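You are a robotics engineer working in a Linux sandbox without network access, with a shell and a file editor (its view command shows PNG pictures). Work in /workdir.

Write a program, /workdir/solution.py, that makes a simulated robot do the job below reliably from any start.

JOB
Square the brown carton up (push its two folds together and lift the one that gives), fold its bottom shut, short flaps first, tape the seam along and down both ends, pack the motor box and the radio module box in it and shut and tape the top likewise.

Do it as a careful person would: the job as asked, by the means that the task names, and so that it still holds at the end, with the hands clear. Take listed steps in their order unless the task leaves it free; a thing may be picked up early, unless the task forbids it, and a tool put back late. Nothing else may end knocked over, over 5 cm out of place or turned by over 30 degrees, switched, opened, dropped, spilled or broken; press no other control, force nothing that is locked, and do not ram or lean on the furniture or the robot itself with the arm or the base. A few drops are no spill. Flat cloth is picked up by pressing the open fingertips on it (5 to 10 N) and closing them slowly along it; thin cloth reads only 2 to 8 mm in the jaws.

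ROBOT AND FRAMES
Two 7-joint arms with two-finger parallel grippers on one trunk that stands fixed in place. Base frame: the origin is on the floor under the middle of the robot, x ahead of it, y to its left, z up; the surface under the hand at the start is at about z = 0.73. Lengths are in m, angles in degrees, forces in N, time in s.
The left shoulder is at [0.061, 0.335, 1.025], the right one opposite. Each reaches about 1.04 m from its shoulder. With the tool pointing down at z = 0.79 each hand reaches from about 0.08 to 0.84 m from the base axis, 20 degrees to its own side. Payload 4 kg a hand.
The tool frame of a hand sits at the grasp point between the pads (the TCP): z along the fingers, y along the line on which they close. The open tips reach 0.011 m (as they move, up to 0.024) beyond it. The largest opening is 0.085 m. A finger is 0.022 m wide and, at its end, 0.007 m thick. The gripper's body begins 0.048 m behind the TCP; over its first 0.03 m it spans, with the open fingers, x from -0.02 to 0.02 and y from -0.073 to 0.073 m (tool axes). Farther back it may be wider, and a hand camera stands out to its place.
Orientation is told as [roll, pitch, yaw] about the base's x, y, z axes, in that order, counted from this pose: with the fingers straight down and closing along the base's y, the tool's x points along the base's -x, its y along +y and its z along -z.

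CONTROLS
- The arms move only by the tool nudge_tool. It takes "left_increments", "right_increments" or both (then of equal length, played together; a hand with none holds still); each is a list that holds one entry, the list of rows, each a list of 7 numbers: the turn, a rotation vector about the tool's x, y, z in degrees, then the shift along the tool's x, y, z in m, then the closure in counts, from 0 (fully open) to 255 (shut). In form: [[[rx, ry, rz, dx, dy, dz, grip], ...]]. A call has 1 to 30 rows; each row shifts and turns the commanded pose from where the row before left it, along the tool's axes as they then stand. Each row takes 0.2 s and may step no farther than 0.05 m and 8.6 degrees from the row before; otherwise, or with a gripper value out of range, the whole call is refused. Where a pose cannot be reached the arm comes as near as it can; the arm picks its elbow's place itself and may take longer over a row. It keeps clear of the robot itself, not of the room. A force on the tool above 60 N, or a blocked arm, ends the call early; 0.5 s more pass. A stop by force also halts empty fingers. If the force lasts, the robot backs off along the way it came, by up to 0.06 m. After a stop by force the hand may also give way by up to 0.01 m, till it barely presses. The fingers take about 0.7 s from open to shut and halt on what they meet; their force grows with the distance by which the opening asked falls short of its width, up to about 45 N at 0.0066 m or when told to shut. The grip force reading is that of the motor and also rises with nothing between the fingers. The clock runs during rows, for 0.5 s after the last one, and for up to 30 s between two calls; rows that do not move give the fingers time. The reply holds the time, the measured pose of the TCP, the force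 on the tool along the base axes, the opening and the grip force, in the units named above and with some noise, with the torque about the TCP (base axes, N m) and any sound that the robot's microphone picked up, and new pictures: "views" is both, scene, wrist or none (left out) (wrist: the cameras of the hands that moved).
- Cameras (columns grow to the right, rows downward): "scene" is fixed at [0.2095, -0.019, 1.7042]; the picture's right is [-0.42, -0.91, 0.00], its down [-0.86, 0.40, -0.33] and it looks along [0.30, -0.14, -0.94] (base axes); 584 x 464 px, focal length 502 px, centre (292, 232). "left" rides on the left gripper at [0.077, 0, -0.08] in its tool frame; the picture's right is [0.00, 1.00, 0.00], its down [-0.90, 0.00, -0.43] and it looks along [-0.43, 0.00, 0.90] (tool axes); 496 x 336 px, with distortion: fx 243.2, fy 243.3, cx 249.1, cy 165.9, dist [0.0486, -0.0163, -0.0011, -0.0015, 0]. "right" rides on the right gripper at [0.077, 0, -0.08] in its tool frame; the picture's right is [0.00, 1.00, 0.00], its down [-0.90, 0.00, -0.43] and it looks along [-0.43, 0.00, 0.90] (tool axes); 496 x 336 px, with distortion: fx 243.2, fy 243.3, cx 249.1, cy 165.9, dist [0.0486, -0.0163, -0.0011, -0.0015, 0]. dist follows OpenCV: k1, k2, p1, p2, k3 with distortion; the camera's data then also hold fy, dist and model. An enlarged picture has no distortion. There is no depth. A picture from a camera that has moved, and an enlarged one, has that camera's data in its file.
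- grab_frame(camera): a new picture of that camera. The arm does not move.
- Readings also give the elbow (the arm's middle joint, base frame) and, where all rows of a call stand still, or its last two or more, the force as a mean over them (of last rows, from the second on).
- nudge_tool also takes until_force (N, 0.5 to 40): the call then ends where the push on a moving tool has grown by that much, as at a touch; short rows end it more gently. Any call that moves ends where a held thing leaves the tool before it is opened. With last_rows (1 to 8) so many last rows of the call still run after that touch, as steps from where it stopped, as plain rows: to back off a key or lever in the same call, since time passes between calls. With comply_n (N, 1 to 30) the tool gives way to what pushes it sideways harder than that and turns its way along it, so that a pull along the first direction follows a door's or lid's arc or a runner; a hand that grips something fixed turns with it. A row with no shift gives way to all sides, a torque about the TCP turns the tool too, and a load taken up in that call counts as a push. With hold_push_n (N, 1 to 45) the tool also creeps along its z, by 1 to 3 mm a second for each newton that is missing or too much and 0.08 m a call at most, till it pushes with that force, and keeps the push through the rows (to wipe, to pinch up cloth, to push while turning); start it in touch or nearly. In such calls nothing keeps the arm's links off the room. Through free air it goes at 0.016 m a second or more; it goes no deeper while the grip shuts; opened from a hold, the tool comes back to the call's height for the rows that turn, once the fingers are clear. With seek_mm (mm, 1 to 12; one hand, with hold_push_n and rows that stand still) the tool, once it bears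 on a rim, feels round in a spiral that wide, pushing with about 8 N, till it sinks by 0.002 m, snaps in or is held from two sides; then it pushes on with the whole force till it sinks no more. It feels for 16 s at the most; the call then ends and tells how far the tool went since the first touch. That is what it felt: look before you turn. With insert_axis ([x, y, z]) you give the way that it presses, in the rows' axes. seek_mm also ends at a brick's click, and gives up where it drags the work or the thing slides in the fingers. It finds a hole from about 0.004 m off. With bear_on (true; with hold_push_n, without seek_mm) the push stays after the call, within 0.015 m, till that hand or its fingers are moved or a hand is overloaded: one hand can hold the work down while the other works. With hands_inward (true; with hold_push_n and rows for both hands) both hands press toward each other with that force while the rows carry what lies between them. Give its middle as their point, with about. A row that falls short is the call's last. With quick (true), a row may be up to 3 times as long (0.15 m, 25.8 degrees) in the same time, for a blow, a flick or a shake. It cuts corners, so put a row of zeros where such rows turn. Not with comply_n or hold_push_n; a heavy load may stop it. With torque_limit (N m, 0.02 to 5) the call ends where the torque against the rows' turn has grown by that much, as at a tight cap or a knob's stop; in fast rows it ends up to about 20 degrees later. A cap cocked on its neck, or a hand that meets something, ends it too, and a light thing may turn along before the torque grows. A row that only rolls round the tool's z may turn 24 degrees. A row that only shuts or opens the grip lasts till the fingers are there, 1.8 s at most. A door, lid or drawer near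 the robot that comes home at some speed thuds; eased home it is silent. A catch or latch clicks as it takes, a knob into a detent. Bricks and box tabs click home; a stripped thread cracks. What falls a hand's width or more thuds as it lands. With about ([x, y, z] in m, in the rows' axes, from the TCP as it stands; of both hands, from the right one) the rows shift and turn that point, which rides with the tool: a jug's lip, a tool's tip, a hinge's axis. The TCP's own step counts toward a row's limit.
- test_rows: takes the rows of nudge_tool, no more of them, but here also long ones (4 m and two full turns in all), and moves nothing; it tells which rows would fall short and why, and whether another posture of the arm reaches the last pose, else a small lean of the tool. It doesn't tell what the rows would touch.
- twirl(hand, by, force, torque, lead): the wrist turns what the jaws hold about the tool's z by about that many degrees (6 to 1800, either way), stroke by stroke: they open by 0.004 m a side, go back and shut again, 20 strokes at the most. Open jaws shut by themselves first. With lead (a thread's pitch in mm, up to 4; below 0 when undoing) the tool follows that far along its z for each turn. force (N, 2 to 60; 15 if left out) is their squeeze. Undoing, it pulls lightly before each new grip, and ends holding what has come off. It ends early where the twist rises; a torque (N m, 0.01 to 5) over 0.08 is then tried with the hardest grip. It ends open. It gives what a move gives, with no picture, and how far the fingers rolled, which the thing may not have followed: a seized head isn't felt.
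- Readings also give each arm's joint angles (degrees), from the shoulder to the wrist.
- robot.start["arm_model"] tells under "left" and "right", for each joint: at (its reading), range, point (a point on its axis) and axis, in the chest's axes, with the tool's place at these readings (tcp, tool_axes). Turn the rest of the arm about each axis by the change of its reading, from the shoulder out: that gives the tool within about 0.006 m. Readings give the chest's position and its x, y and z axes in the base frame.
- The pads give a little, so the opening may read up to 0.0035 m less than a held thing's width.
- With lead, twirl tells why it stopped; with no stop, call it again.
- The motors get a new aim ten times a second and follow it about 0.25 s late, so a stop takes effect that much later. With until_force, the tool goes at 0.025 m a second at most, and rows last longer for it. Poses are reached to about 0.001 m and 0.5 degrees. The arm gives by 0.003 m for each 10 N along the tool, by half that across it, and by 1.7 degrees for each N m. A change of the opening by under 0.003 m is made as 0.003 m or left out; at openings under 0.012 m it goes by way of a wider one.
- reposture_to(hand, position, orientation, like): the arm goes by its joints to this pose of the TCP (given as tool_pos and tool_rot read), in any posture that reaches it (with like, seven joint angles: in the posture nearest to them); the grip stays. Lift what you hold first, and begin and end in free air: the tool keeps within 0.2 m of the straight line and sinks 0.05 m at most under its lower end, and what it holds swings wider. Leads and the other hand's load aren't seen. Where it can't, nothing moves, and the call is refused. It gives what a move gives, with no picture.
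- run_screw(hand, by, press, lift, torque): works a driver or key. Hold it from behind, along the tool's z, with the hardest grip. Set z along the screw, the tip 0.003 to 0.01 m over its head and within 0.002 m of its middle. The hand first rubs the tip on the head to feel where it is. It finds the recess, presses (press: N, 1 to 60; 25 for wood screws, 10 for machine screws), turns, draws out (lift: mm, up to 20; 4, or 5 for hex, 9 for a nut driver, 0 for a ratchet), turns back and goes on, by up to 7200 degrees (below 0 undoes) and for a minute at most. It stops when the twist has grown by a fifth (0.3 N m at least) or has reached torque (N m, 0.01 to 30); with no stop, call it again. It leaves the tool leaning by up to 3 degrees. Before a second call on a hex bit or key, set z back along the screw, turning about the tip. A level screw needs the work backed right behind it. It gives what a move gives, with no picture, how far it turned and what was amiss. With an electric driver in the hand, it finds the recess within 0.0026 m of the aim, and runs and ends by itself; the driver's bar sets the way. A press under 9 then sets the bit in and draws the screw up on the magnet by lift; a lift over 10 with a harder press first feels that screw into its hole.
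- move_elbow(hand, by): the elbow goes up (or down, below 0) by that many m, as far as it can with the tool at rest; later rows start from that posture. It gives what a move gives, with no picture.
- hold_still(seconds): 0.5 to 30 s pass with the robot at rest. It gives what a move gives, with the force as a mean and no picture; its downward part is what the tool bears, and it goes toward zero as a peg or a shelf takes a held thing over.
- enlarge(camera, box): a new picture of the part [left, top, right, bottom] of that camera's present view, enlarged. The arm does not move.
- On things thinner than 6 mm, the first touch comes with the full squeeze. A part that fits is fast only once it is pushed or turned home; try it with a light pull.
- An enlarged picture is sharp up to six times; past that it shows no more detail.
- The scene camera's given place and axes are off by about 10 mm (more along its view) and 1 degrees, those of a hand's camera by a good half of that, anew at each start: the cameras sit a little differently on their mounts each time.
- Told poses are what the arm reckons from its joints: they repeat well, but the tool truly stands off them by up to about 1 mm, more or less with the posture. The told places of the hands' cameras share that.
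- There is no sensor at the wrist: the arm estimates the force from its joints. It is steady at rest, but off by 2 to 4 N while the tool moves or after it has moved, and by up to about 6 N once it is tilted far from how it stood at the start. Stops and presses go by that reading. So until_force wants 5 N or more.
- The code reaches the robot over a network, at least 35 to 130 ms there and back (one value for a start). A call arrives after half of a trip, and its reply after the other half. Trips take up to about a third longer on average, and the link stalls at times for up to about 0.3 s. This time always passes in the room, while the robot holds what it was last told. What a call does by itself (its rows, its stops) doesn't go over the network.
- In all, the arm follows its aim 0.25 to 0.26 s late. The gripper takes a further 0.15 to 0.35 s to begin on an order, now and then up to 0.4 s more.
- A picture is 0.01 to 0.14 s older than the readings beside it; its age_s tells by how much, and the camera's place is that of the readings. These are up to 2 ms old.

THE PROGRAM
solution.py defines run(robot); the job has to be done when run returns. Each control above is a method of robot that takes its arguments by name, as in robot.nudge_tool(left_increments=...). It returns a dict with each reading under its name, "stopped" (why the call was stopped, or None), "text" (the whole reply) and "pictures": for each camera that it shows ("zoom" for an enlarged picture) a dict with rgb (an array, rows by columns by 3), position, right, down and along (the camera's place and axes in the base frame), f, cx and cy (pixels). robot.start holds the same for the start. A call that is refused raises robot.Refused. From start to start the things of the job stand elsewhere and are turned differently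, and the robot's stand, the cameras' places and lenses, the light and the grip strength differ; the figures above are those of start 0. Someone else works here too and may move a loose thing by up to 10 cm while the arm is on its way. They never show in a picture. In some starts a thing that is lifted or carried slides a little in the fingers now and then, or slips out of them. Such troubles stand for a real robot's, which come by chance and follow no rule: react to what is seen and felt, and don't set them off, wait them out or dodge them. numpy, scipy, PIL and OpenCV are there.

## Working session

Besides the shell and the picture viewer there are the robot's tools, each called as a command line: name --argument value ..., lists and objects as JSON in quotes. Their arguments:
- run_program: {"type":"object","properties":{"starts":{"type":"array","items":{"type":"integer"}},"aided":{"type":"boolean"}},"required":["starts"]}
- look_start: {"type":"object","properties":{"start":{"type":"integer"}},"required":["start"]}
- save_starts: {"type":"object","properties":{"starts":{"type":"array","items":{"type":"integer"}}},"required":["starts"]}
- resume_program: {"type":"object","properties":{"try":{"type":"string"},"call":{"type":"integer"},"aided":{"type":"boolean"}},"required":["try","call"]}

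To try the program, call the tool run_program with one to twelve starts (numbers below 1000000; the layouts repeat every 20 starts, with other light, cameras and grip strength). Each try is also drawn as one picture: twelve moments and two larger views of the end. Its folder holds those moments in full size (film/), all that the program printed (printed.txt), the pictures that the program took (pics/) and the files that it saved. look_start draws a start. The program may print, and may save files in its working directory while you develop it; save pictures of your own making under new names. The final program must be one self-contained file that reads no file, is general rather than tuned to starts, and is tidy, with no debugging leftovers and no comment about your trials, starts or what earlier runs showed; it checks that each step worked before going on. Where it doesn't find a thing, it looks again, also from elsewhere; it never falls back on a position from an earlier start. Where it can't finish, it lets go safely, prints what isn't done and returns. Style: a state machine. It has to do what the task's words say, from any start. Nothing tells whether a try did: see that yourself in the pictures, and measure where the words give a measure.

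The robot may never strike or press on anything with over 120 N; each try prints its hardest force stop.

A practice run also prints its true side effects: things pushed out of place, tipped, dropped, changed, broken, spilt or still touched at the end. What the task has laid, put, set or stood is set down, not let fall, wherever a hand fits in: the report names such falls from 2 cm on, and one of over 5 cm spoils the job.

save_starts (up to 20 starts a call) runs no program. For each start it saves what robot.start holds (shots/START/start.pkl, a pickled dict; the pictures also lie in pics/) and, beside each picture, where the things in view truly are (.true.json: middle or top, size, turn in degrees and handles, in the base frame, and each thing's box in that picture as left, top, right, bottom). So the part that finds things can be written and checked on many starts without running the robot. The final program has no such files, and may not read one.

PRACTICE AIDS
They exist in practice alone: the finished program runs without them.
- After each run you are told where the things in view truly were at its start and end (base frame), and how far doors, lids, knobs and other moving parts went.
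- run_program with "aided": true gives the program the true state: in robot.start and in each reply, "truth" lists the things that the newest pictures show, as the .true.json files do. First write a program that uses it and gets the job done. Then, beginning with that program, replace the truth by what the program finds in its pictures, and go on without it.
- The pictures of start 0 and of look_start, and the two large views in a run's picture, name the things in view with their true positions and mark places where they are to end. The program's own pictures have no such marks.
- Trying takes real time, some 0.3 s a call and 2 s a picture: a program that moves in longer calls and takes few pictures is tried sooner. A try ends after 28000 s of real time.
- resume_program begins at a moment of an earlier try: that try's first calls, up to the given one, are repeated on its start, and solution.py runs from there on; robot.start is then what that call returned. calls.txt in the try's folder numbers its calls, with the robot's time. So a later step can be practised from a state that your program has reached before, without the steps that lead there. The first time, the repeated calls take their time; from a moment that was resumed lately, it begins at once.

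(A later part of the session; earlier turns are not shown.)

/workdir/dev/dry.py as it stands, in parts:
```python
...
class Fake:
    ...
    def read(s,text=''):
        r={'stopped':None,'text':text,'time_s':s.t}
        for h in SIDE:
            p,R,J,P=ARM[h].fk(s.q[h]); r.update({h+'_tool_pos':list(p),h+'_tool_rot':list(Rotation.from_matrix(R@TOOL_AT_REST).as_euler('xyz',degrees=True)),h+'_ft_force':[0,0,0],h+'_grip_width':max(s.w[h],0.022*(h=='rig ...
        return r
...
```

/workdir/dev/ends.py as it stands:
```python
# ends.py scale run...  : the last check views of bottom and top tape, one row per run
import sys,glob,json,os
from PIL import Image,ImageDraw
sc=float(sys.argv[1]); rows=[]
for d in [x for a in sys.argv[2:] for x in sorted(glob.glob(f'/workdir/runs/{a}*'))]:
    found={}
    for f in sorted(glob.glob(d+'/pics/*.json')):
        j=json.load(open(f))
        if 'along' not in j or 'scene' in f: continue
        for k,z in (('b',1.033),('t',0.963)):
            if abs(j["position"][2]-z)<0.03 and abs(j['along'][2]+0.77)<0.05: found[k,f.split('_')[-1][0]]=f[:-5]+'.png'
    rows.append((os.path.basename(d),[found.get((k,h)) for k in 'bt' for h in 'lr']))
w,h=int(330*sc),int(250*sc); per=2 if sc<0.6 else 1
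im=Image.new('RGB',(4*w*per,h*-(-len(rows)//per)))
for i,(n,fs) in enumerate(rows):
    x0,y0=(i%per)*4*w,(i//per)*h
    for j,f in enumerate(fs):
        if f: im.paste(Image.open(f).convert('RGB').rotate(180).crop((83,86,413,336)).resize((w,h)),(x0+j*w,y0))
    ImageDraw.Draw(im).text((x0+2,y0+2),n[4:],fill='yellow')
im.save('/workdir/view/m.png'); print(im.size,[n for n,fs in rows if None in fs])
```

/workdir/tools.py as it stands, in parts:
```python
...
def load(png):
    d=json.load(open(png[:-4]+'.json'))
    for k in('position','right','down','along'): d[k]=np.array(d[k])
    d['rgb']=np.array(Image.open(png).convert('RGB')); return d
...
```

```bash
cd /workdir && d=$(ls -d runs/*099*/ | head -1); ls $d; ls $d/*90* | head; ls $d/*90*/pics | grep png | tr '\n' ' '; cat $d/*90*/printed.txt
```

```text
calls.txt
film
film.png
pics
printed.txt
solution.pyls: cannot access 'runs/099_start90//*90*': No such file or directory
ls: cannot access 'runs/099_start90//*90*/pics': No such file or directory
cat: 'runs/099_start90//*90*/printed.txt': No such file or directory
```

```bash
cd /workdir && cat runs/099_start90/printed.txt; cmp solution.py runs/099_start90/solution.py && echo same; python3 - <<'E'
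import glob,json
for f in sorted(glob.glob('/workdir/runs/099_start90/pics/*.json')):
    j=json.load(open(f))
    if 'along' in j and 'scene' not in f:
        print(f.split('/')[-1],[round(x,3) for x in j['position']],[round(x,2) for x in j['along']])
E
```

```text
find the things
move the boxes out of the way
setback: a thing slipped out of the fingers
move the boxes out of the way
lay the flat carton ready
square the carton up
stand the carton bottom up
stand the carton bottom up
fold the short flaps
fold the long flaps
tape the seam
put the tape gun back
check the tape
turn the carton upright
turn the carton upright
pack the boxes
setback: a thing slipped out of the fingers
pack the boxes
pack the boxes
pack the boxes
fold the short flaps
fold the long flaps
tape the seam
put the tape gun back
check the tape
the carton is packed and taped
same
000_left.json [0.452, 0.121, 1.088] [0.43, -0.0, -0.9]
000_right.json [0.394, -0.271, 1.13] [0.43, 0.0, -0.9]
006_left.json [0.446, 0.13, 1.169] [0.11, 0.42, -0.9]
007_right.json [0.445, -0.06, 1.17] [0.11, -0.42, -0.9]
011_left.json [0.445, -0.088, 1.17] [0.11, 0.42, -0.9]
012_right.json [0.446, -0.278, 1.171] [0.11, -0.42, -0.9]
018_left.json [0.437, -0.207, 1.05] [0.65, 0.22, -0.73]
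022_left.json [0.61, -0.184, 0.998] [-0.05, 0.36, -0.93]
026_left.json [0.628, -0.114, 1.091] [-0.37, 0.01, -0.93]
029_left.json [0.671, 0.024, 0.99] [-0.28, -0.7, -0.66]
033_left.json [0.464, 0.095, 1.157] [0.74, -0.43, -0.52]
035_left.json [0.59, 0.215, 1.157] [0.4, -0.75, -0.52]
043_right.json [0.49, -0.035, 1.059] [0.5, -0.47, -0.73]
047_right.json [0.65, -0.134, 1.008] [-0.2, -0.31, -0.93]
050_right.json [0.679, -0.188, 1.127] [-0.33, 0.15, -0.93]
054_right.json [0.616, -0.355, 1.0] [0.05, 0.75, -0.66]
057_right.json [0.498, -0.218, 1.16] [0.74, 0.43, -0.53]
060_right.json [0.59, -0.347, 1.159] [0.4, 0.75, -0.52]
068_left.json [0.481, -0.01, 1.009] [0.48, 0.49, -0.73]
072_left.json [0.632, 0.033, 0.944] [-0.26, 0.35, -0.9]
074_left.json [0.633, 0.034, 0.945] [-0.27, 0.34, -0.9]
078_left.json [0.632, 0.034, 0.844] [-0.26, 0.34, -0.9]
095_left.json [0.234, -0.122, 1.01] [0.66, 0.21, -0.72]
100_left.json [0.455, -0.081, 0.947] [-0.43, 0.03, -0.9]
102_left.json [0.454, -0.082, 0.948] [-0.43, 0.03, -0.9]
106_left.json [0.455, -0.081, 0.848] [-0.43, 0.03, -0.9]
123_left.json [0.236, -0.121, 1.01] [0.66, 0.2, -0.73]
128_left.json [0.45, -0.089, 0.949] [-0.43, 0.06, -0.9]
130_left.json [0.449, -0.089, 0.949] [-0.42, 0.06, -0.9]
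134_left.json [0.449, -0.089, 0.849] [-0.42, 0.06, -0.9]
148_left.json [0.693, 0.072, 0.975] [-0.36, -0.77, -0.52]
149_right.json [0.712, -0.386, 0.981] [-0.36, 0.77, -0.52]
155_left.json [0.669, 0.019, 0.925] [-0.22, -0.6, -0.77]
156_right.json [0.64, -0.346, 0.927] [-0.21, 0.6, -0.77]
158_left.json [0.67, 0.018, 0.832] [-0.22, -0.6, -0.77]
159_right.json [0.641, -0.346, 0.832] [-0.21, 0.6, -0.77]
166_left.json [0.564, 0.165, 0.983] [-0.36, -0.77, -0.52]
167_right.json [0.564, -0.286, 0.985] [-0.36, 0.77, -0.52]
172_left.json [0.543, 0.134, 0.933] [-0.44, -0.3, -0.85]
173_right.json [0.455, -0.333, 0.934] [0.02, 0.43, -0.9]
194_left.json [0.564, 0.063, 1.08] [-0.36, -0.77, -0.53]
195_right.json [0.563, -0.387, 1.081] [-0.36, 0.77, -0.52]
222_left.json [0.595, 0.155, 1.079] [-0.36, -0.77, -0.52]
223_right.json [0.594, -0.295, 1.081] [-0.36, 0.77, -0.52]
225_left.json [0.593, 0.156, 1.096] [-0.36, -0.77, -0.52]
226_right.json [0.592, -0.293, 1.097] [-0.36, 0.77, -0.52]
236_left.json [0.703, 0.004, 1.071] [-0.47, -0.4, -0.79]
237_right.json [0.263, -0.069, 1.073] [0.57, -0.23, -0.79]
248_left.json [0.592, 0.156, 1.096] [-0.36, -0.78, -0.52]
249_right.json [0.592, -0.294, 1.098] [-0.36, 0.77, -0.52]
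253_left.json [0.466, 0.037, 1.1] [0.08, -0.43, -0.9]
254_right.json [0.524, -0.3, 1.067] [-0.14, 0.81, -0.57]
268_left.json [0.59, 0.156, 1.086] [-0.36, -0.78, -0.52]
269_right.json [0.588, -0.294, 1.089] [-0.35, 0.77, -0.53]
277_right.json [0.495, -0.463, 1.06] [0.11, -0.61, -0.78]
279_right.json [0.61, -0.486, 1.061] [-0.22, -0.58, -0.78]
281_right.json [0.619, -0.589, 1.029] [-0.33, -0.16, -0.93]
283_right.json [0.647, -0.572, 0.922] [-0.55, -0.28, -0.79]
286_right.json [0.646, -0.573, 0.823] [-0.54, -0.27, -0.79]
289_right.json [0.646, -0.573, 0.823] [-0.55, -0.28, -0.79]
305_left.json [0.512, 0.236, 1.155] [-0.08, -0.89, -0.44]
306_right.json [0.646, -0.235, 0.947] [-0.1, 0.79, 0.6]
346_right.json [0.48, -0.262, 0.852] [-0.62, 0.7, 0.35]
362_right.json [0.537, -0.479, 1.06] [0.11, -0.61, -0.79]
367_left.json [0.589, 0.157, 1.063] [-0.36, -0.77, -0.52]
368_right.json [0.589, -0.294, 1.063] [-0.36, 0.77, -0.52]
371_left.json [0.677, 0.082, 1.033] [-0.35, -0.53, -0.77]
372_right.json [0.36, -0.183, 1.036] [0.35, 0.53, -0.77]
375_left.json [0.594, 0.16, 1.063] [-0.36, -0.77, -0.52]
376_right.json [0.594, -0.291, 1.064] [-0.36, 0.77, -0.52]
406_left.json [0.594, 0.156, 1.063] [-0.36, -0.77, -0.52]
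407_right.json [0.595, -0.295, 1.063] [-0.36, 0.77, -0.52]
409_left.json [0.593, 0.157, 1.064] [-0.36, -0.77, -0.52]
410_right.json [0.594, -0.294, 1.063] [-0.36, 0.77, -0.52]
413_left.json [0.484, -0.039, 1.099] [0.06, -0.31, -0.95]
420_left.json [0.656, 0.313, 1.011] [0.1, 0.68, -0.73]
423_left.json [0.757, 0.463, 0.949] [-0.43, 0.0, -0.9]
425_left.json [0.757, 0.461, 0.949] [-0.43, 0.0, -0.9]
428_left.json [0.757, 0.462, 0.85] [-0.43, 0.0, -0.9]
440_left.json [0.593, 0.156, 1.06] [-0.36, -0.77, -0.52]
441_right.json [0.593, -0.293, 1.063] [-0.36, 0.77, -0.52]
446_left.json [0.484, -0.04, 1.097] [0.06, -0.31, -0.95]
451_left.json [0.659, 0.312, 1.009] [0.1, 0.68, -0.73]
454_left.json [0.761, 0.466, 0.948] [-0.43, -0.01, -0.9]
456_left.json [0.76, 0.466, 0.948] [-0.43, -0.01, -0.9]
459_left.json [0.76, 0.467, 0.847] [-0.43, -0.01, -0.9]
470_right.json [0.636, -0.326, 1.108] [-0.42, 0.74, -0.53]
488_left.json [0.593, 0.155, 1.062] [-0.36, -0.77, -0.53]
489_right.json [0.592, -0.294, 1.062] [-0.36, 0.77, -0.52]
493_left.json [0.484, -0.04, 1.098] [0.06, -0.31, -0.95]
499_left.json [0.629, 0.199, 1.009] [0.23, 0.65, -0.72]
503_left.json [0.757, 0.341, 0.945] [-0.43, -0.0, -0.9]
505_left.json [0.757, 0.341, 0.945] [-0.43, 0.0, -0.9]
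508_left.json [0.757, 0.341, 0.845] [-0.43, 0.0, -0.9]
514_right.json [0.637, -0.327, 1.107] [-0.42, 0.74, -0.52]
528_left.json [0.595, 0.156, 1.062] [-0.36, -0.77, -0.52]
529_right.json [0.593, -0.293, 1.063] [-0.36, 0.77, -0.52]
533_left.json [0.484, -0.039, 1.098] [0.06, -0.31, -0.95]
535_left.json [0.595, 0.156, 1.062] [-0.36, -0.77, -0.52]
536_right.json [0.593, -0.294, 1.062] [-0.36, 0.77, -0.52]
546_left.json [0.701, 0.009, 1.001] [-0.46, -0.42, -0.79]
547_right.json [0.264, -0.077, 1.003] [0.57, -0.21, -0.79]
559_left.json [0.594, 0.155, 1.061] [-0.36, -0.77, -0.52]
560_right.json [0.593, -0.294, 1.063] [-0.36, 0.77, -0.52]
563_left.json [0.468, 0.036, 1.031] [0.09, -0.43, -0.9]
564_right.json [0.538, -0.299, 0.997] [-0.17, 0.81, -0.56]
578_left.json [0.595, 0.157, 1.052] [-0.36, -0.78, -0.52]
579_right.json [0.595, -0.293, 1.054] [-0.36, 0.77, -0.52]
586_right.json [0.536, -0.479, 1.059] [0.11, -0.61, -0.78]
589_right.json [0.622, -0.587, 1.027] [-0.33, -0.16, -0.93]
591_right.json [0.646, -0.573, 0.92] [-0.54, -0.27, -0.79]
594_right.json [0.646, -0.573, 0.821] [-0.54, -0.27, -0.8]
596_right.json [0.647, -0.573, 0.823] [-0.54, -0.27, -0.79]
613_left.json [0.518, 0.237, 1.087] [-0.08, -0.89, -0.45]
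614_right.json [0.657, -0.23, 0.947] [-0.13, 0.79, 0.6]
653_right.json [0.49, -0.264, 0.855] [-0.63, 0.7, 0.33]
669_right.json [0.536, -0.479, 1.058] [0.1, -0.61, -0.78]
674_left.json [0.596, 0.157, 1.028] [-0.36, -0.77, -0.52]
675_right.json [0.596, -0.293, 1.027] [-0.36, 0.77, -0.52]
678_left.json [0.68, 0.084, 0.963] [-0.35, -0.53, -0.77]
679_right.json [0.314, -0.217, 0.964] [0.34, 0.53, -0.77]
```

```bash
cd /workdir && python3 - <<'E'
s=open('dev/ends.py').read()
s=s.replace("abs(j['along'][2]+0.77)<0.05:","abs(j['along'][2]+0.77)<0.015 and abs(abs(j['along'][1])-0.53)<0.05 and abs(abs(j['along'][0])-0.35)<0.07 and j['along'][0]*j['along'][1]>0:")
open('dev/ends.py','w').write(s)
E
python3 dev/ends.py 0.59 099
```

```text
(1552, 735) []
```

View /workdir/view/m.png

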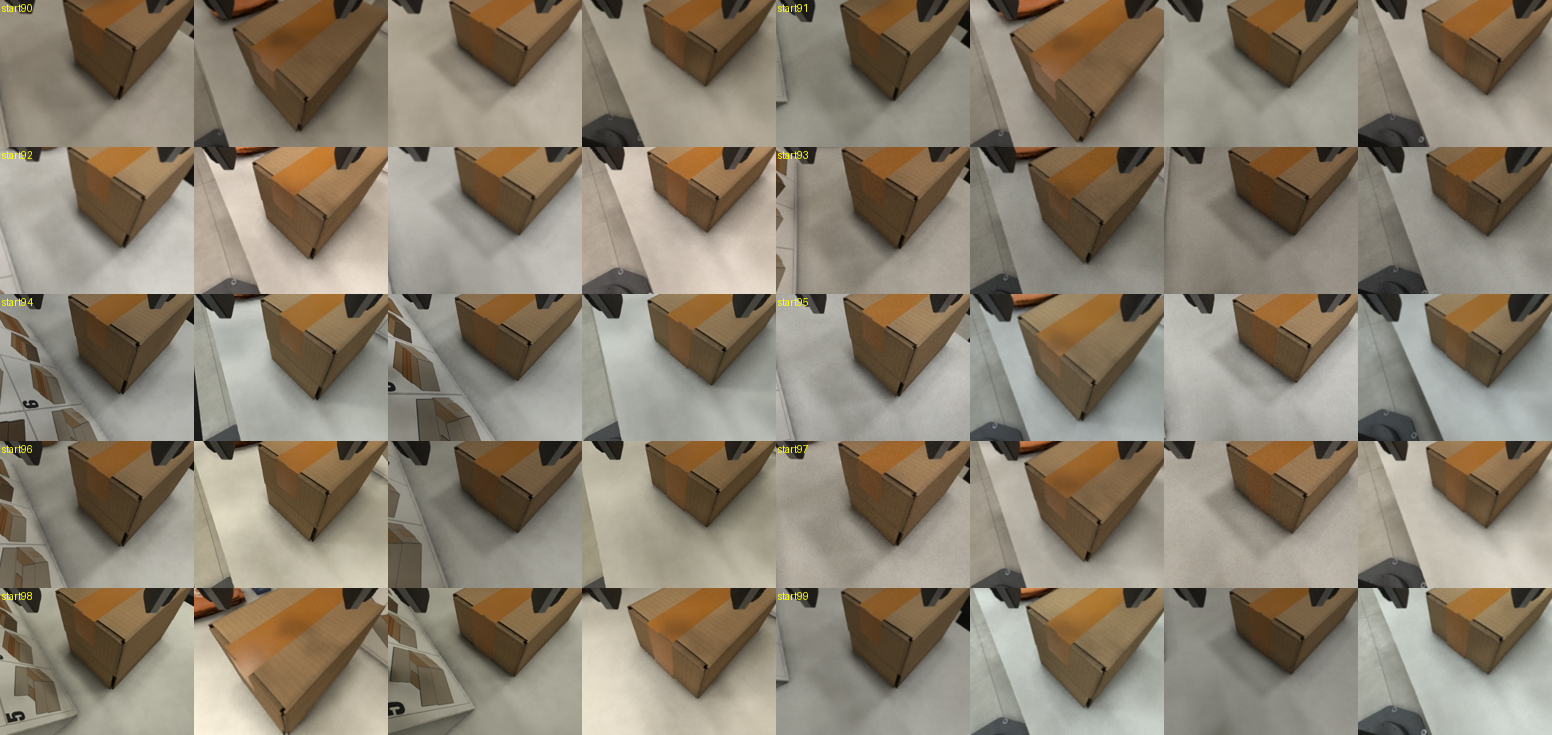

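```bash
cd /workdir && wc -l solution.py && grep -nE "open\(|pickle|truth|imwrite|\.save\(|debug|TODO|hook|start [0-9]+|layout|trial|earlier run|os\.|import " solution.py; echo ---; grep -n "print(" solution.py; echo ---; python3 -m pyflakes solution.py 2>/dev/null | head; sed -n 1,60p solution.py
```

```text
1778 solution.py
7:import collections
8:import functools
9:import itertools
10:import math
11:import re
12:from enum import Enum
13:from typing import Callable, NamedTuple
15:import cv2
16:import numpy as np
17:from scipy.optimize import least_squares
18:from scipy.spatial.transform import Rotation
---
1236:            print(state.value)
1240:                print("setback:", setback)
1244:        print("not done: " + ", ".join(left_over) if left_over else "the carton is packed and taped")
1331:                print("setback:", setback)
---
"""Erect a carton, tape its bottom, pack two boxes in it and tape its top.

The job is a state machine (class Job). Each state looks at what it will handle, acts,
checks the outcome and names the next state. Things are located by fitting simple solids to
their outlines in the pictures of the hand cameras. Lengths are in m, angles in degrees.
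"""
import collections
import functools
import itertools
import math
import re
from enum import Enum
from typing import Callable, NamedTuple

import cv2
import numpy as np
from scipy.optimize import least_squares
from scipy.spatial.transform import Rotation

X, Y, Z = np.eye(3)
SIDE = {"left": 1, "right": -1}
TABLE = 0.73


class Setback(Exception):
    """A step went wrong in a way that another try may mend."""


# ------------------------------------------------------------------------------- geometry

def vec(*values):
    return np.array(values, float)


def unit(v):
    return v / np.linalg.norm(v)


def sind(angle):
    return np.sin(np.radians(angle))


def cosd(angle):
    return np.cos(np.radians(angle))


def wrap(angle, period=360):
    return (angle + period / 2) % period - period / 2


def heading(angle):
    return vec(cosd(angle), sind(angle), 0)


def bearing(v):
    return math.degrees(math.atan2(v[1], v[0]))


def at_height(point, z):
    return vec(point[0], point[1], z)
```

run_program --starts '[100,101,102,103,104,105,106,107,108,109]'

```text
start 100: the program ran to its end; ended at 1023 s after 596 calls; force stops 0; side effects: none; picture: runs/100_start100/film.png
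truly, at the start (base frame, m): brown carton middle [0.425, -0.204, 0.732], turned -88.0 degrees; motor box middle [0.496, 0.078, 0.75], turned 68.0 degrees; brown carton inside top [0.383, -0.205, 0.803], turned -88.0 degrees; radio module box middle [0.693, 0.027, 0.746], turned 99.0 degrees; brown carton back top flap middle [0.513, -0.342, 0.741], turned to 0.0 degrees (shut 90.0, open 0.0); brown carton back wall middle [0.429, -0.344, 0.741], turned to 178.0 degrees (shut 90.0, open 0.0); brown carton back bottom flap middle [0.345, -0.346, 0.741], turned to 0.0 degrees (shut 90.0, open 0.0); brown carton front top flap middle [0.509, -0.202, 0.732], turned to 0.0 degrees (shut 90.0, open 0.0); folded orange t-shirt middle [0.49, 0.268, 0.761], turned -89.0 degrees; brown carton left top flap middle [0.504, -0.172, 0.738], turned to 0.0 degrees (shut 90.0, open 0.0); brown carton left wall middle [0.424, -0.174, 0.738], turned to 2.0 degrees (shut 90.0, open 0.0); folded orange t-shirt middle [0.493, 0.272, 0.74], turned -91.0 degrees; brown carton front bottom flap middle [0.341, -0.207, 0.732], turned to 0.0 degrees (shut 90.0, open 0.0); red tape gun middle [0.511, -0.629, 0.759], turned 0.0 degrees; brown carton left bottom flap middle [0.344, -0.176, 0.738], turned to 0.0 degrees (shut 90.0, open 0.0); carton leaflet middle [0.827, -0.284, 0.863], turned -94.0 degrees
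truly, at the end (base frame, m): brown carton middle [0.51, -0.056, 0.78], turned 7.0 degrees; folded orange t-shirt middle [0.49, 0.268, 0.761], turned -89.0 degrees; brown carton back top flap middle [0.525, -0.163, 0.828], turned to 90.1 degrees (shut 90.0, open 0.0); brown carton left top flap middle [0.454, -0.134, 0.824], turned to 89.9 degrees (shut 90.0, open 0.0); folded orange t-shirt middle [0.493, 0.272, 0.74], turned -91.0 degrees; brown carton back wall middle [0.529, -0.198, 0.78], turned to 91.0 degrees (shut 90.0, open 0.0); brown carton left wall middle [0.419, -0.139, 0.78], turned to 89.0 degrees (shut 90.0, open 0.0); brown carton front top flap middle [0.514, -0.091, 0.828], turned to 90.3 degrees (shut 90.0, open 0.0); brown carton right top flap middle [0.586, -0.12, 0.824], turned to 89.9 degrees (shut 90.0, open 0.0); red tape gun middle [0.51, -0.625, 0.759], turned -1.0 degrees; brown carton right wall middle [0.621, -0.115, 0.78], turned to 89.0 degrees (shut 90.0, open 0.0); brown carton front bottom flap middle [0.514, -0.091, 0.732], turned to 90.0 degrees (shut 90.0, open 0.0)
truly, parts that move: brown carton back top flap turns from 90 (shut) to 0 (open) degrees: 0 at the start, -0.3 to 90.3 on the way, 90.1 at the end; brown carton back wall turns from 90 (shut) to 0 (open) degrees: 178 at the start, 45 to 178 on the way, 91 at the end; brown carton back bottom flap turns from 90 (shut) to 0 (open) degrees: 0 at the start, 0 to 90.1 on the way, 90 at the end; brown carton front top flap turns from 90 (shut) to 0 (open) degrees: 0 at the start, -0.2 to 90.3 on the way, 90.3 at the end; brown carton left top flap turns from 90 (shut) to 0 (open) degrees: 0 at the start, 0 to 115.4 on the way, 89.9 at the end; brown carton left wall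 turns from 90 (shut) to 0 (open) degrees: 2 at the start, 2 to 135 on the way, 89 at the end; brown carton front bottom flap turns from 90 (shut) to 0 (open) degrees: 0 at the start, 0 to 90.2 on the way, 90 at the end; brown carton left bottom flap turns from 90 (shut) to 0 (open) degrees: 0 at the start, 0 to 112.8 on the way, 89.7 at the end
find the things
move the boxes out of the way
lay the flat carton ready
square the carton up
stand the carton bottom up
stand the carton bottom up
fold the short flaps
fold the long flaps
tape the seam
put the tape gun back
check the tape
turn the carton upright
turn the carton upright
pack the boxes
pack the boxes
pack the boxes
fold the short flaps
fold the long flaps
tape the seam
put the tape gun back
check the tape
the carton is packed and taped

start 101: the program ran to its end; ended at 1021 s after 594 calls; force stops 0; side effects: none; picture: runs/100_start101/film.png
truly, at the start (base frame, m): motor box middle [0.538, 0.138, 0.75], turned -90.0 degrees; brown carton inside top [0.273, -0.176, 0.803], turned -69.0 degrees; radio module box middle [0.466, -0.011, 0.746], turned 156.0 degrees; brown carton back top flap middle [0.441, -0.26, 0.741], turned to 0.0 degrees (shut 90.0, open 0.0); brown carton back wall middle [0.363, -0.291, 0.741], turned to 178.0 degrees (shut 90.0, open 0.0); carton leaflet middle [0.718, -0.246, 0.863], turned -97.0 degrees; red tape gun middle [0.393, -0.533, 0.759], turned 20.0 degrees; brown carton back bottom flap middle [0.285, -0.321, 0.741], turned to 0.0 degrees (shut 90.0, open 0.0); brown carton front top flap middle [0.39, -0.13, 0.732], turned to 0.0 degrees (shut 90.0, open 0.0); folded orange t-shirt middle [0.39, 0.318, 0.761], turned -89.0 degrees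; brown carton left top flap middle [0.376, -0.103, 0.738], turned to 0.0 degrees (shut 90.0, open 0.0); folded orange t-shirt middle [0.393, 0.322, 0.74], turned -91.0 degrees; brown carton left wall middle [0.301, -0.132, 0.738], turned to 2.0 degrees (shut 90.0, open 0.0); brown carton front bottom flap middle [0.234, -0.191, 0.732], turned to 0.0 degrees (shut 90.0, open 0.0); brown carton left bottom flap middle [0.227, -0.161, 0.738], turned to 0.0 degrees (shut 90.0, open 0.0)
truly, at the end (base frame, m): brown carton middle [0.414, -0.052, 0.78], turned 16.0 degrees; folded orange t-shirt middle [0.39, 0.318, 0.761], turned -89.0 degrees; brown carton back top flap middle [0.446, -0.155, 0.828], turned to 90.1 degrees (shut 90.0, open 0.0); folded orange t-shirt middle [0.393, 0.322, 0.74], turned -91.0 degrees; brown carton back wall middle [0.456, -0.189, 0.78], turned to 91.4 degrees (shut 90.0, open 0.0); red tape gun middle [0.393, -0.533, 0.759], turned 19.0 degrees; brown carton left top flap middle [0.371, -0.138, 0.824], turned to 89.9 degrees (shut 90.0, open 0.0); brown carton right top flap middle [0.499, -0.103, 0.824], turned to 89.9 degrees (shut 90.0, open 0.0); brown carton front top flap middle [0.423, -0.086, 0.828], turned to 90.3 degrees (shut 90.0, open 0.0); brown carton left wall middle [0.337, -0.148, 0.78], turned to 88.6 degrees (shut 90.0, open 0.0); carton leaflet middle [0.718, -0.246, 0.863], turned -97.0 degrees; brown carton right wall middle [0.533, -0.092, 0.78], turned to 88.6 degrees (shut 90.0, open 0.0)
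truly, parts that move: brown carton back top flap turns from 90 (shut) to 0 (open) degrees: 0 at the start, -0.4 to 90.3 on the way, 90.1 at the end; brown carton back wall turns from 90 (shut) to 0 (open) degrees: 178 at the start, 45 to 178 on the way, 91.4 at the end; brown carton back bottom flap turns from 90 (shut) to 0 (open) degrees: 0 at the start, 0 to 90.3 on the way, 90 at the end; brown carton front top flap turns from 90 (shut) to 0 (open) degrees: 0 at the start, -1.1 to 90.3 on the way, 90.3 at the end; brown carton left top flap turns from 90 (shut) to 0 (open) degrees: 0 at the start, 0 to 117.2 on the way, 89.9 at the end; brown carton left wall turns from 90 (shut) to 0 (open) degrees: 2 at the start, 2 to 135 on the way, 88.6 at the end; brown carton front bottom flap turns from 90 (shut) to 0 (open) degrees: 0 at the start, 0 to 90.3 on the way, 90 at the end; brown carton left bottom flap turns from 90 (shut) to 0 (open) degrees: 0 at the start, 0 to 111.4 on the way, 89.7 at the end
find the things
move the boxes out of the way
lay the flat carton ready
square the carton up
stand the carton bottom up
stand the carton bottom up
fold the short flaps
fold the long flaps
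tape the seam
put the tape gun back
check the tape
turn the carton upright
turn the carton upright
pack the boxes
pack the boxes
pack the boxes
fold the short flaps
fold the long flaps
tape the seam
put the tape gun back
check the tape
the carton is packed and taped

start 102: the program ran to its end; ended at 1013 s after 579 calls; force stops 0; side effects: none; picture: runs/100_start102/film.png
truly, at the start (base frame, m): brown carton middle [0.482, -0.204, 0.732], turned -78.0 degrees; motor box middle [0.486, 0.175, 0.75], turned 149.0 degrees; brown carton inside top [0.441, -0.213, 0.803], turned -78.0 degrees; radio module box middle [0.508, 0.011, 0.746], turned 150.0 degrees; brown carton back wall middle [0.511, -0.341, 0.741], turned to 178.0 degrees (shut 90.0, open 0.0); brown carton back bottom flap middle [0.429, -0.358, 0.741], turned to 0.0 degrees (shut 90.0, open 0.0); brown carton left wall middle [0.476, -0.174, 0.738], turned to 2.0 degrees (shut 90.0, open 0.0); brown carton front bottom flap middle [0.4, -0.221, 0.732], turned to 0.0 degrees (shut 90.0, open 0.0); brown carton left bottom flap middle [0.398, -0.191, 0.738], turned to 0.0 degrees (shut 90.0, open 0.0); brown carton back top flap middle [0.593, -0.324, 0.741], turned to 0.0 degrees (shut 90.0, open 0.0); brown carton front top flap middle [0.564, -0.187, 0.732], turned to 0.0 degrees (shut 90.0, open 0.0); brown carton left top flap middle [0.554, -0.158, 0.738], turned to 0.0 degrees (shut 90.0, open 0.0); red tape gun middle [0.538, -0.5, 0.759], turned 3.0 degrees; folded orange t-shirt middle [0.54, 0.368, 0.761], turned -89.0 degrees; folded orange t-shirt middle [0.543, 0.372, 0.74], turned -91.0 degrees; carton leaflet middle [0.851, -0.214, 0.863], turned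 -83.0 degrees
truly, at the end (base frame, m): brown carton middle [0.476, 0.042, 0.78], turned 17.0 degrees; folded orange t-shirt middle [0.54, 0.368, 0.761], turned -89.0 degrees; folded orange t-shirt middle [0.543, 0.372, 0.74], turned -91.0 degrees; red tape gun middle [0.537, -0.492, 0.759], turned 2.0 degrees; brown carton back top flap middle [0.511, -0.061, 0.828], turned to 90.0 degrees (shut 90.0, open 0.0); brown carton back wall middle [0.521, -0.095, 0.78], turned to 91.4 degrees (shut 90.0, open 0.0); brown carton left top flap middle [0.435, -0.045, 0.824], turned to 89.9 degrees (shut 90.0, open 0.0); brown carton left wall middle [0.401, -0.056, 0.78], turned to 88.6 degrees (shut 90.0, open 0.0); brown carton front top flap middle [0.487, 0.008, 0.828], turned to 90.3 degrees (shut 90.0, open 0.0); brown carton right top flap middle [0.562, -0.008, 0.824], turned to 89.9 degrees (shut 90.0, open 0.0)
truly, parts that move: brown carton back wall turns from 90 (shut) to 0 (open) degrees: 178 at the start, 45 to 178 on the way, 91.4 at the end; brown carton back bottom flap turns from 90 (shut) to 0 (open) degrees: 0 at the start, 0 to 90.3 on the way, 90 at the end; brown carton left wall turns from 90 (shut) to 0 (open) degrees: 2 at the start, 2 to 135 on the way, 88.6 at the end; brown carton front bottom flap turns from 90 (shut) to 0 (open) degrees: 0 at the start, 0 to 90.3 on the way, 90 at the end; brown carton left bottom flap turns from 90 (shut) to 0 (open) degrees: 0 at the start, 0 to 113.7 on the way, 89.7 at the end; brown carton back top flap turns from 90 (shut) to 0 (open) degrees: 0 at the start, -0.2 to 90.2 on the way, 90 at the end; brown carton front top flap turns from 90 (shut) to 0 (open) degrees: 0 at the start, 0 to 90.3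 on the way, 90.3 at the end; brown carton left top flap turns from 90 (shut) to 0 (open) degrees: 0 at the start, 0 to 114.8 on the way, 89.9 at the end
find the things
move the boxes out of the way
lay the flat carton ready
square the carton up
stand the carton bottom up
stand the carton bottom up
fold the short flaps
fold the long flaps
tape the seam
put the tape gun back
check the tape
turn the carton upright
turn the carton upright
pack the boxes
pack the boxes
pack the boxes
fold the short flaps
fold the long flaps
tape the seam
put the tape gun back
check the tape
the carton is packed and taped

start 103: the program ran to its end; ended at 1040 s after 610 calls; force stops 0; side effects: none; picture: runs/100_start103/film.png
truly, at the start (base frame, m): brown carton middle [0.364, -0.21, 0.732], turned -60.0 degrees; motor box middle [0.369, 0.031, 0.75], turned 178.0 degrees; brown carton inside top [0.327, -0.231, 0.803], turned -60.0 degrees; radio module box middle [0.475, 0.052, 0.746], turned 82.0 degrees; red tape gun middle [0.479, -0.52, 0.759], turned 22.0 degrees; carton leaflet middle [0.723, -0.108, 0.863], turned -100.0 degrees; brown carton right wall middle [0.448, -0.358, 0.734], turned to 2.0 degrees (shut 90.0, open 0.0); brown carton back wall middle [0.433, -0.332, 0.741], turned to 178.0 degrees (shut 90.0, open 0.0); brown carton right bottom flap middle [0.378, -0.398, 0.734], turned to -0.0 degrees (shut 90.0, open 0.0); brown carton back top flap middle [0.506, -0.291, 0.741], turned to 0.0 degrees (shut 90.0, open 0.0); brown carton back bottom flap middle [0.36, -0.373, 0.741], turned to 0.0 degrees (shut 90.0, open 0.0); brown carton left top flap middle [0.419, -0.145, 0.738], turned to 0.0 degrees (shut 90.0, open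 0.0); folded orange t-shirt middle [0.39, 0.318, 0.761], turned -89.0 degrees; brown carton front top flap middle [0.437, -0.169, 0.732], turned to 0.0 degrees (shut 90.0, open 0.0); folded orange t-shirt middle [0.393, 0.322, 0.74], turned -91.0 degrees; brown carton left wall middle [0.349, -0.184, 0.738], turned to 2.0 degrees (shut 90.0, open 0.0)
truly, at the end (base frame, m): brown carton middle [0.456, -0.077, 0.78], turned 10.0 degrees; brown carton back top flap middle [0.476, -0.183, 0.828], turned to 90.1 degrees (shut 90.0, open 0.0); folded orange t-shirt middle [0.39, 0.318, 0.761], turned -89.0 degrees; brown carton left top flap middle [0.404, -0.159, 0.824], turned to 89.9 degrees (shut 90.0, open 0.0); brown carton back wall middle [0.482, -0.218, 0.78], turned to 90.4 degrees (shut 90.0, open 0.0); red tape gun middle [0.478, -0.517, 0.759], turned 22.0 degrees; brown carton right top flap middle [0.534, -0.135, 0.824], turned to 89.9 degrees (shut 90.0, open 0.0); brown carton front top flap middle [0.462, -0.112, 0.828], turned to 90.3 degrees (shut 90.0, open 0.0); brown carton left wall middle [0.369, -0.165, 0.78], turned to 89.6 degrees (shut 90.0, open 0.0); brown carton right wall middle [0.569, -0.129, 0.78], turned to 89.6 degrees (shut 90.0, open 0.0); brown carton front bottom flap middle [0.462, -0.112, 0.732], turned to 90.0 degrees (shut 90.0, open 0.0); carton leaflet middle [0.723, -0.108, 0.863], turned -100.0 degrees
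truly, parts that move: brown carton right wall turns from 90 (shut) to 0 (open) degrees: 2 at the start, 2 to 135 on the way, 89.6 at the end; brown carton back wall turns from 90 (shut) to 0 (open) degrees: 178 at the start, 45 to 178 on the way, 90.4 at the end; brown carton right bottom flap turns from 90 (shut) to 0 (open) degrees: -0 at the start, -0 to 118.3 on the way, 89.7 at the end; brown carton back top flap turns from 90 (shut) to 0 (open) degrees: 0 at the start, 0 to 90.3 on the way, 90.1 at the end; brown carton back bottom flap turns from 90 (shut) to 0 (open) degrees: 0 at the start, 0 to 90.1 on the way, 90 at the end; brown carton left top flap turns from 90 (shut) to 0 (open) degrees: 0 at the start, 0 to 118.5 on the way, 89.9 at the end; brown carton front top flap turns from 90 (shut) to 0 (open) degrees: 0 at the start, -0.5 to 90.3 on the way, 90.3 at the end; brown carton left wall turns from 90 (shut) to 0 (open) degrees: 2 at the start, 2 to 135 on the way, 89.6 at the end
find the things
move the boxes out of the way
lay the flat carton ready
square the carton up
stand the carton bottom up
stand the carton bottom up
fold the short flaps
fold the long flaps
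tape the seam
put the tape gun back
check the tape
turn the carton upright
turn the carton upright
pack the boxes
pack the boxes
pack the boxes
fold the short flaps
fold the long flaps
tape the seam
put the tape gun back
check the tape
the carton is packed and taped

start 104: the program ran to its end; ended at 1032 s after 581 calls; force stops 0; side effects: none; picture: runs/100_start104/film.png
truly, at the start (base frame, m): brown carton middle [0.507, -0.187, 0.732], turned -113.0 degrees; motor box middle [0.402, 0.012, 0.75], turned 140.0 degrees; brown carton inside top [0.468, -0.17, 0.803], turned -113.0 degrees; radio module box middle [0.572, 0.041, 0.746], turned -52.0 degrees; brown carton back wall middle [0.453, -0.316, 0.741], turned to 178.0 degrees (shut 90.0, open 0.0); brown carton back bottom flap middle [0.376, -0.283, 0.741], turned to 0.0 degrees (shut 90.0, open 0.0); brown carton left bottom flap middle [0.445, -0.128, 0.738], turned to 0.0 degrees (shut 90.0, open 0.0); brown carton back top flap middle [0.53, -0.348, 0.741], turned to 0.0 degrees (shut 90.0, open 0.0); brown carton right bottom flap middle [0.367, -0.313, 0.734], turned to -0.0 degrees (shut 90.0, open 0.0); brown carton front bottom flap middle [0.43, -0.154, 0.732], turned to 0.0 degrees (shut 90.0, open 0.0); brown carton left wall middle [0.519, -0.159, 0.738], turned to 2.0 degrees (shut 90.0, open 0.0); folded orange t-shirt middle [0.44, 0.318, 0.761], turned -89.0 degrees; brown carton front top flap middle [0.584, -0.219, 0.732], turned to 0.0 degrees (shut 90.0, open 0.0); brown carton left top flap middle [0.592, -0.19, 0.738], turned to 0.0 degrees (shut 90.0, open 0.0); red tape gun middle [0.493, -0.527, 0.759], turned -4.0 degrees; folded orange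 t-shirt middle [0.443, 0.322, 0.74], turned -91.0 degrees
truly, at the end (base frame, m): brown carton middle [0.491, -0.017, 0.78], turned 12.0 degrees; red tape gun middle [0.497, -0.524, 0.759], turned -5.0 degrees; brown carton back top flap middle [0.517, -0.122, 0.828], turned to 90.1 degrees (shut 90.0, open 0.0); brown carton left top flap middle [0.443, -0.1, 0.824], turned to 89.9 degrees (shut 90.0, open 0.0); brown carton back wall middle [0.525, -0.157, 0.78], turned to 91.4 degrees (shut 90.0, open 0.0); brown carton left wall middle [0.409, -0.109, 0.78], turned to 88.6 degrees (shut 90.0, open 0.0); brown carton front top flap middle [0.499, -0.052, 0.828], turned to 90.3 degrees (shut 90.0, open 0.0); brown carton right top flap middle [0.573, -0.074, 0.824], turned to 89.9 degrees (shut 90.0, open 0.0); carton leaflet middle [0.794, -0.288, 0.863], turned -84.0 degrees; brown carton right wall middle [0.608, -0.065, 0.78], turned to 88.6 degrees (shut 90.0, open 0.0)
truly, parts that move: brown carton back wall turns from 90 (shut) to 0 (open) degrees: 178 at the start, 45 to 178 on the way, 91.4 at the end; brown carton back bottom flap turns from 90 (shut) to 0 (open) degrees: 0 at the start, -1.5 to 90.3 on the way, 90 at the end; brown carton left bottom flap turns from 90 (shut) to 0 (open) degrees: 0 at the start, 0 to 110.9 on the way, 89.7 at the end; brown carton back top flap turns from 90 (shut) to 0 (open) degrees: 0 at the start, -1.2 to 90.3 on the way, 90.1 at the end; brown carton right bottom flap turns from 90 (shut) to 0 (open) degrees: -0 at the start, -0 to 118.1 on the way, 89.7 at the end; brown carton front bottom flap turns from 90 (shut) to 0 (open) degrees: 0 at the start, -1.5 to 90.3 on the way, 90 at the end; brown carton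 left wall turns from 90 (shut) to 0 (open) degrees: 2 at the start, 2 to 135 on the way, 88.6 at the end; brown carton front top flap turns from 90 (shut) to 0 (open) degrees: 0 at the start, -0.4 to 90.3 on the way, 90.3 at the end
find the things
move the boxes out of the way
lay the flat carton ready
square the carton up
stand the carton bottom up
stand the carton bottom up
fold the short flaps
fold the long flaps
tape the seam
put the tape gun back
check the tape
turn the carton upright
turn the carton upright
pack the boxes
pack the boxes
pack the boxes
fold the short flaps
fold the long flaps
tape the seam
put the tape gun back
check the tape
the carton is packed and taped

start 105: the program ran to its end; ended at 974 s after 584 calls; force stops 0; side effects: none; picture: runs/100_start105/film.png
truly, at the start (base frame, m): brown carton middle [0.5, -0.119, 0.732], turned -77.0 degrees; motor box middle [0.599, 0.222, 0.75], turned 98.0 degrees; brown carton inside top [0.459, -0.129, 0.803], turned -77.0 degrees; radio module box middle [0.47, 0.084, 0.746], turned -9.0 degrees; brown carton back wall middle [0.533, -0.255, 0.741], turned to 178.0 degrees (shut 90.0, open 0.0); brown carton back bottom flap middle [0.451, -0.275, 0.741], turned to 0.0 degrees (shut 90.0, open 0.0); brown carton back top flap middle [0.614, -0.235, 0.741], turned to 0.0 degrees (shut 90.0, open 0.0); red tape gun middle [0.46, -0.476, 0.759], turned 23.0 degrees; brown carton front bottom flap middle [0.418, -0.138, 0.732], turned to 0.0 degrees (shut 90.0, open 0.0); brown carton left wall middle [0.493, -0.09, 0.738], turned to 2.0 degrees (shut 90.0, open 0.0); carton leaflet middle [0.745, -0.115, 0.863], turned -80.0 degrees; brown carton front top flap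 middle [0.582, -0.099, 0.732], turned to 0.0 degrees (shut 90.0, open 0.0); brown carton left bottom flap middle [0.415, -0.108, 0.738], turned to 0.0 degrees (shut 90.0, open 0.0); folded orange t-shirt middle [0.44, 0.418, 0.761], turned -89.0 degrees; brown carton left top flap middle [0.571, -0.071, 0.738], turned to 0.0 degrees (shut 90.0, open 0.0); folded orange t-shirt middle [0.443, 0.422, 0.74], turned -91.0 degrees
truly, at the end (base frame, m): brown carton middle [0.443, 0.031, 0.78], turned 18.0 degrees; folded orange t-shirt middle [0.44, 0.418, 0.761], turned -89.0 degrees; red tape gun middle [0.467, -0.476, 0.759], turned 23.0 degrees; folded orange t-shirt middle [0.443, 0.422, 0.74], turned -91.0 degrees; brown carton back top flap middle [0.478, -0.071, 0.828], turned to 90.1 degrees (shut 90.0, open 0.0); brown carton back wall middle [0.49, -0.105, 0.78], turned to 90.7 degrees (shut 90.0, open 0.0); brown carton left top flap middle [0.403, -0.057, 0.824], turned to 89.9 degrees (shut 90.0, open 0.0); brown carton left wall middle [0.37, -0.069, 0.78], turned to 89.3 degrees (shut 90.0, open 0.0); brown carton right top flap middle [0.529, -0.016, 0.824], turned to 89.9 degrees (shut 90.0, open 0.0); brown carton front top flap middle [0.454, -0.003, 0.828], turned to 90.3 degrees (shut 90.0, open 0.0)
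truly, parts that move: brown carton back wall turns from 90 (shut) to 0 (open) degrees: 178 at the start, 45 to 178 on the way, 90.7 at the end; brown carton back bottom flap turns from 90 (shut) to 0 (open) degrees: 0 at the start, 0 to 90.3 on the way, 90 at the end; brown carton back top flap turns from 90 (shut) to 0 (open) degrees: 0 at the start, -0.8 to 90.3 on the way, 90.1 at the end; brown carton front bottom flap turns from 90 (shut) to 0 (open) degrees: 0 at the start, 0 to 90.3 on the way, 90 at the end; brown carton left wall turns from 90 (shut) to 0 (open) degrees: 2 at the start, 2 to 135 on the way, 89.3 at the end; brown carton front top flap turns from 90 (shut) to 0 (open) degrees: 0 at the start, -0.5 to 90.3 on the way, 90.3 at the end; brown carton left bottom flap turns from 90 (shut) to 0 (open) degrees: 0 at the start, 0 to 115.1 on the way, 89.7 at the end; brown carton left top flap turns from 90 (shut) to 0 (open) degrees: 0 at the start, 0 to 114.9 on the way, 89.9 at the end
find the things
move the boxes out of the way
lay the flat carton ready
square the carton up
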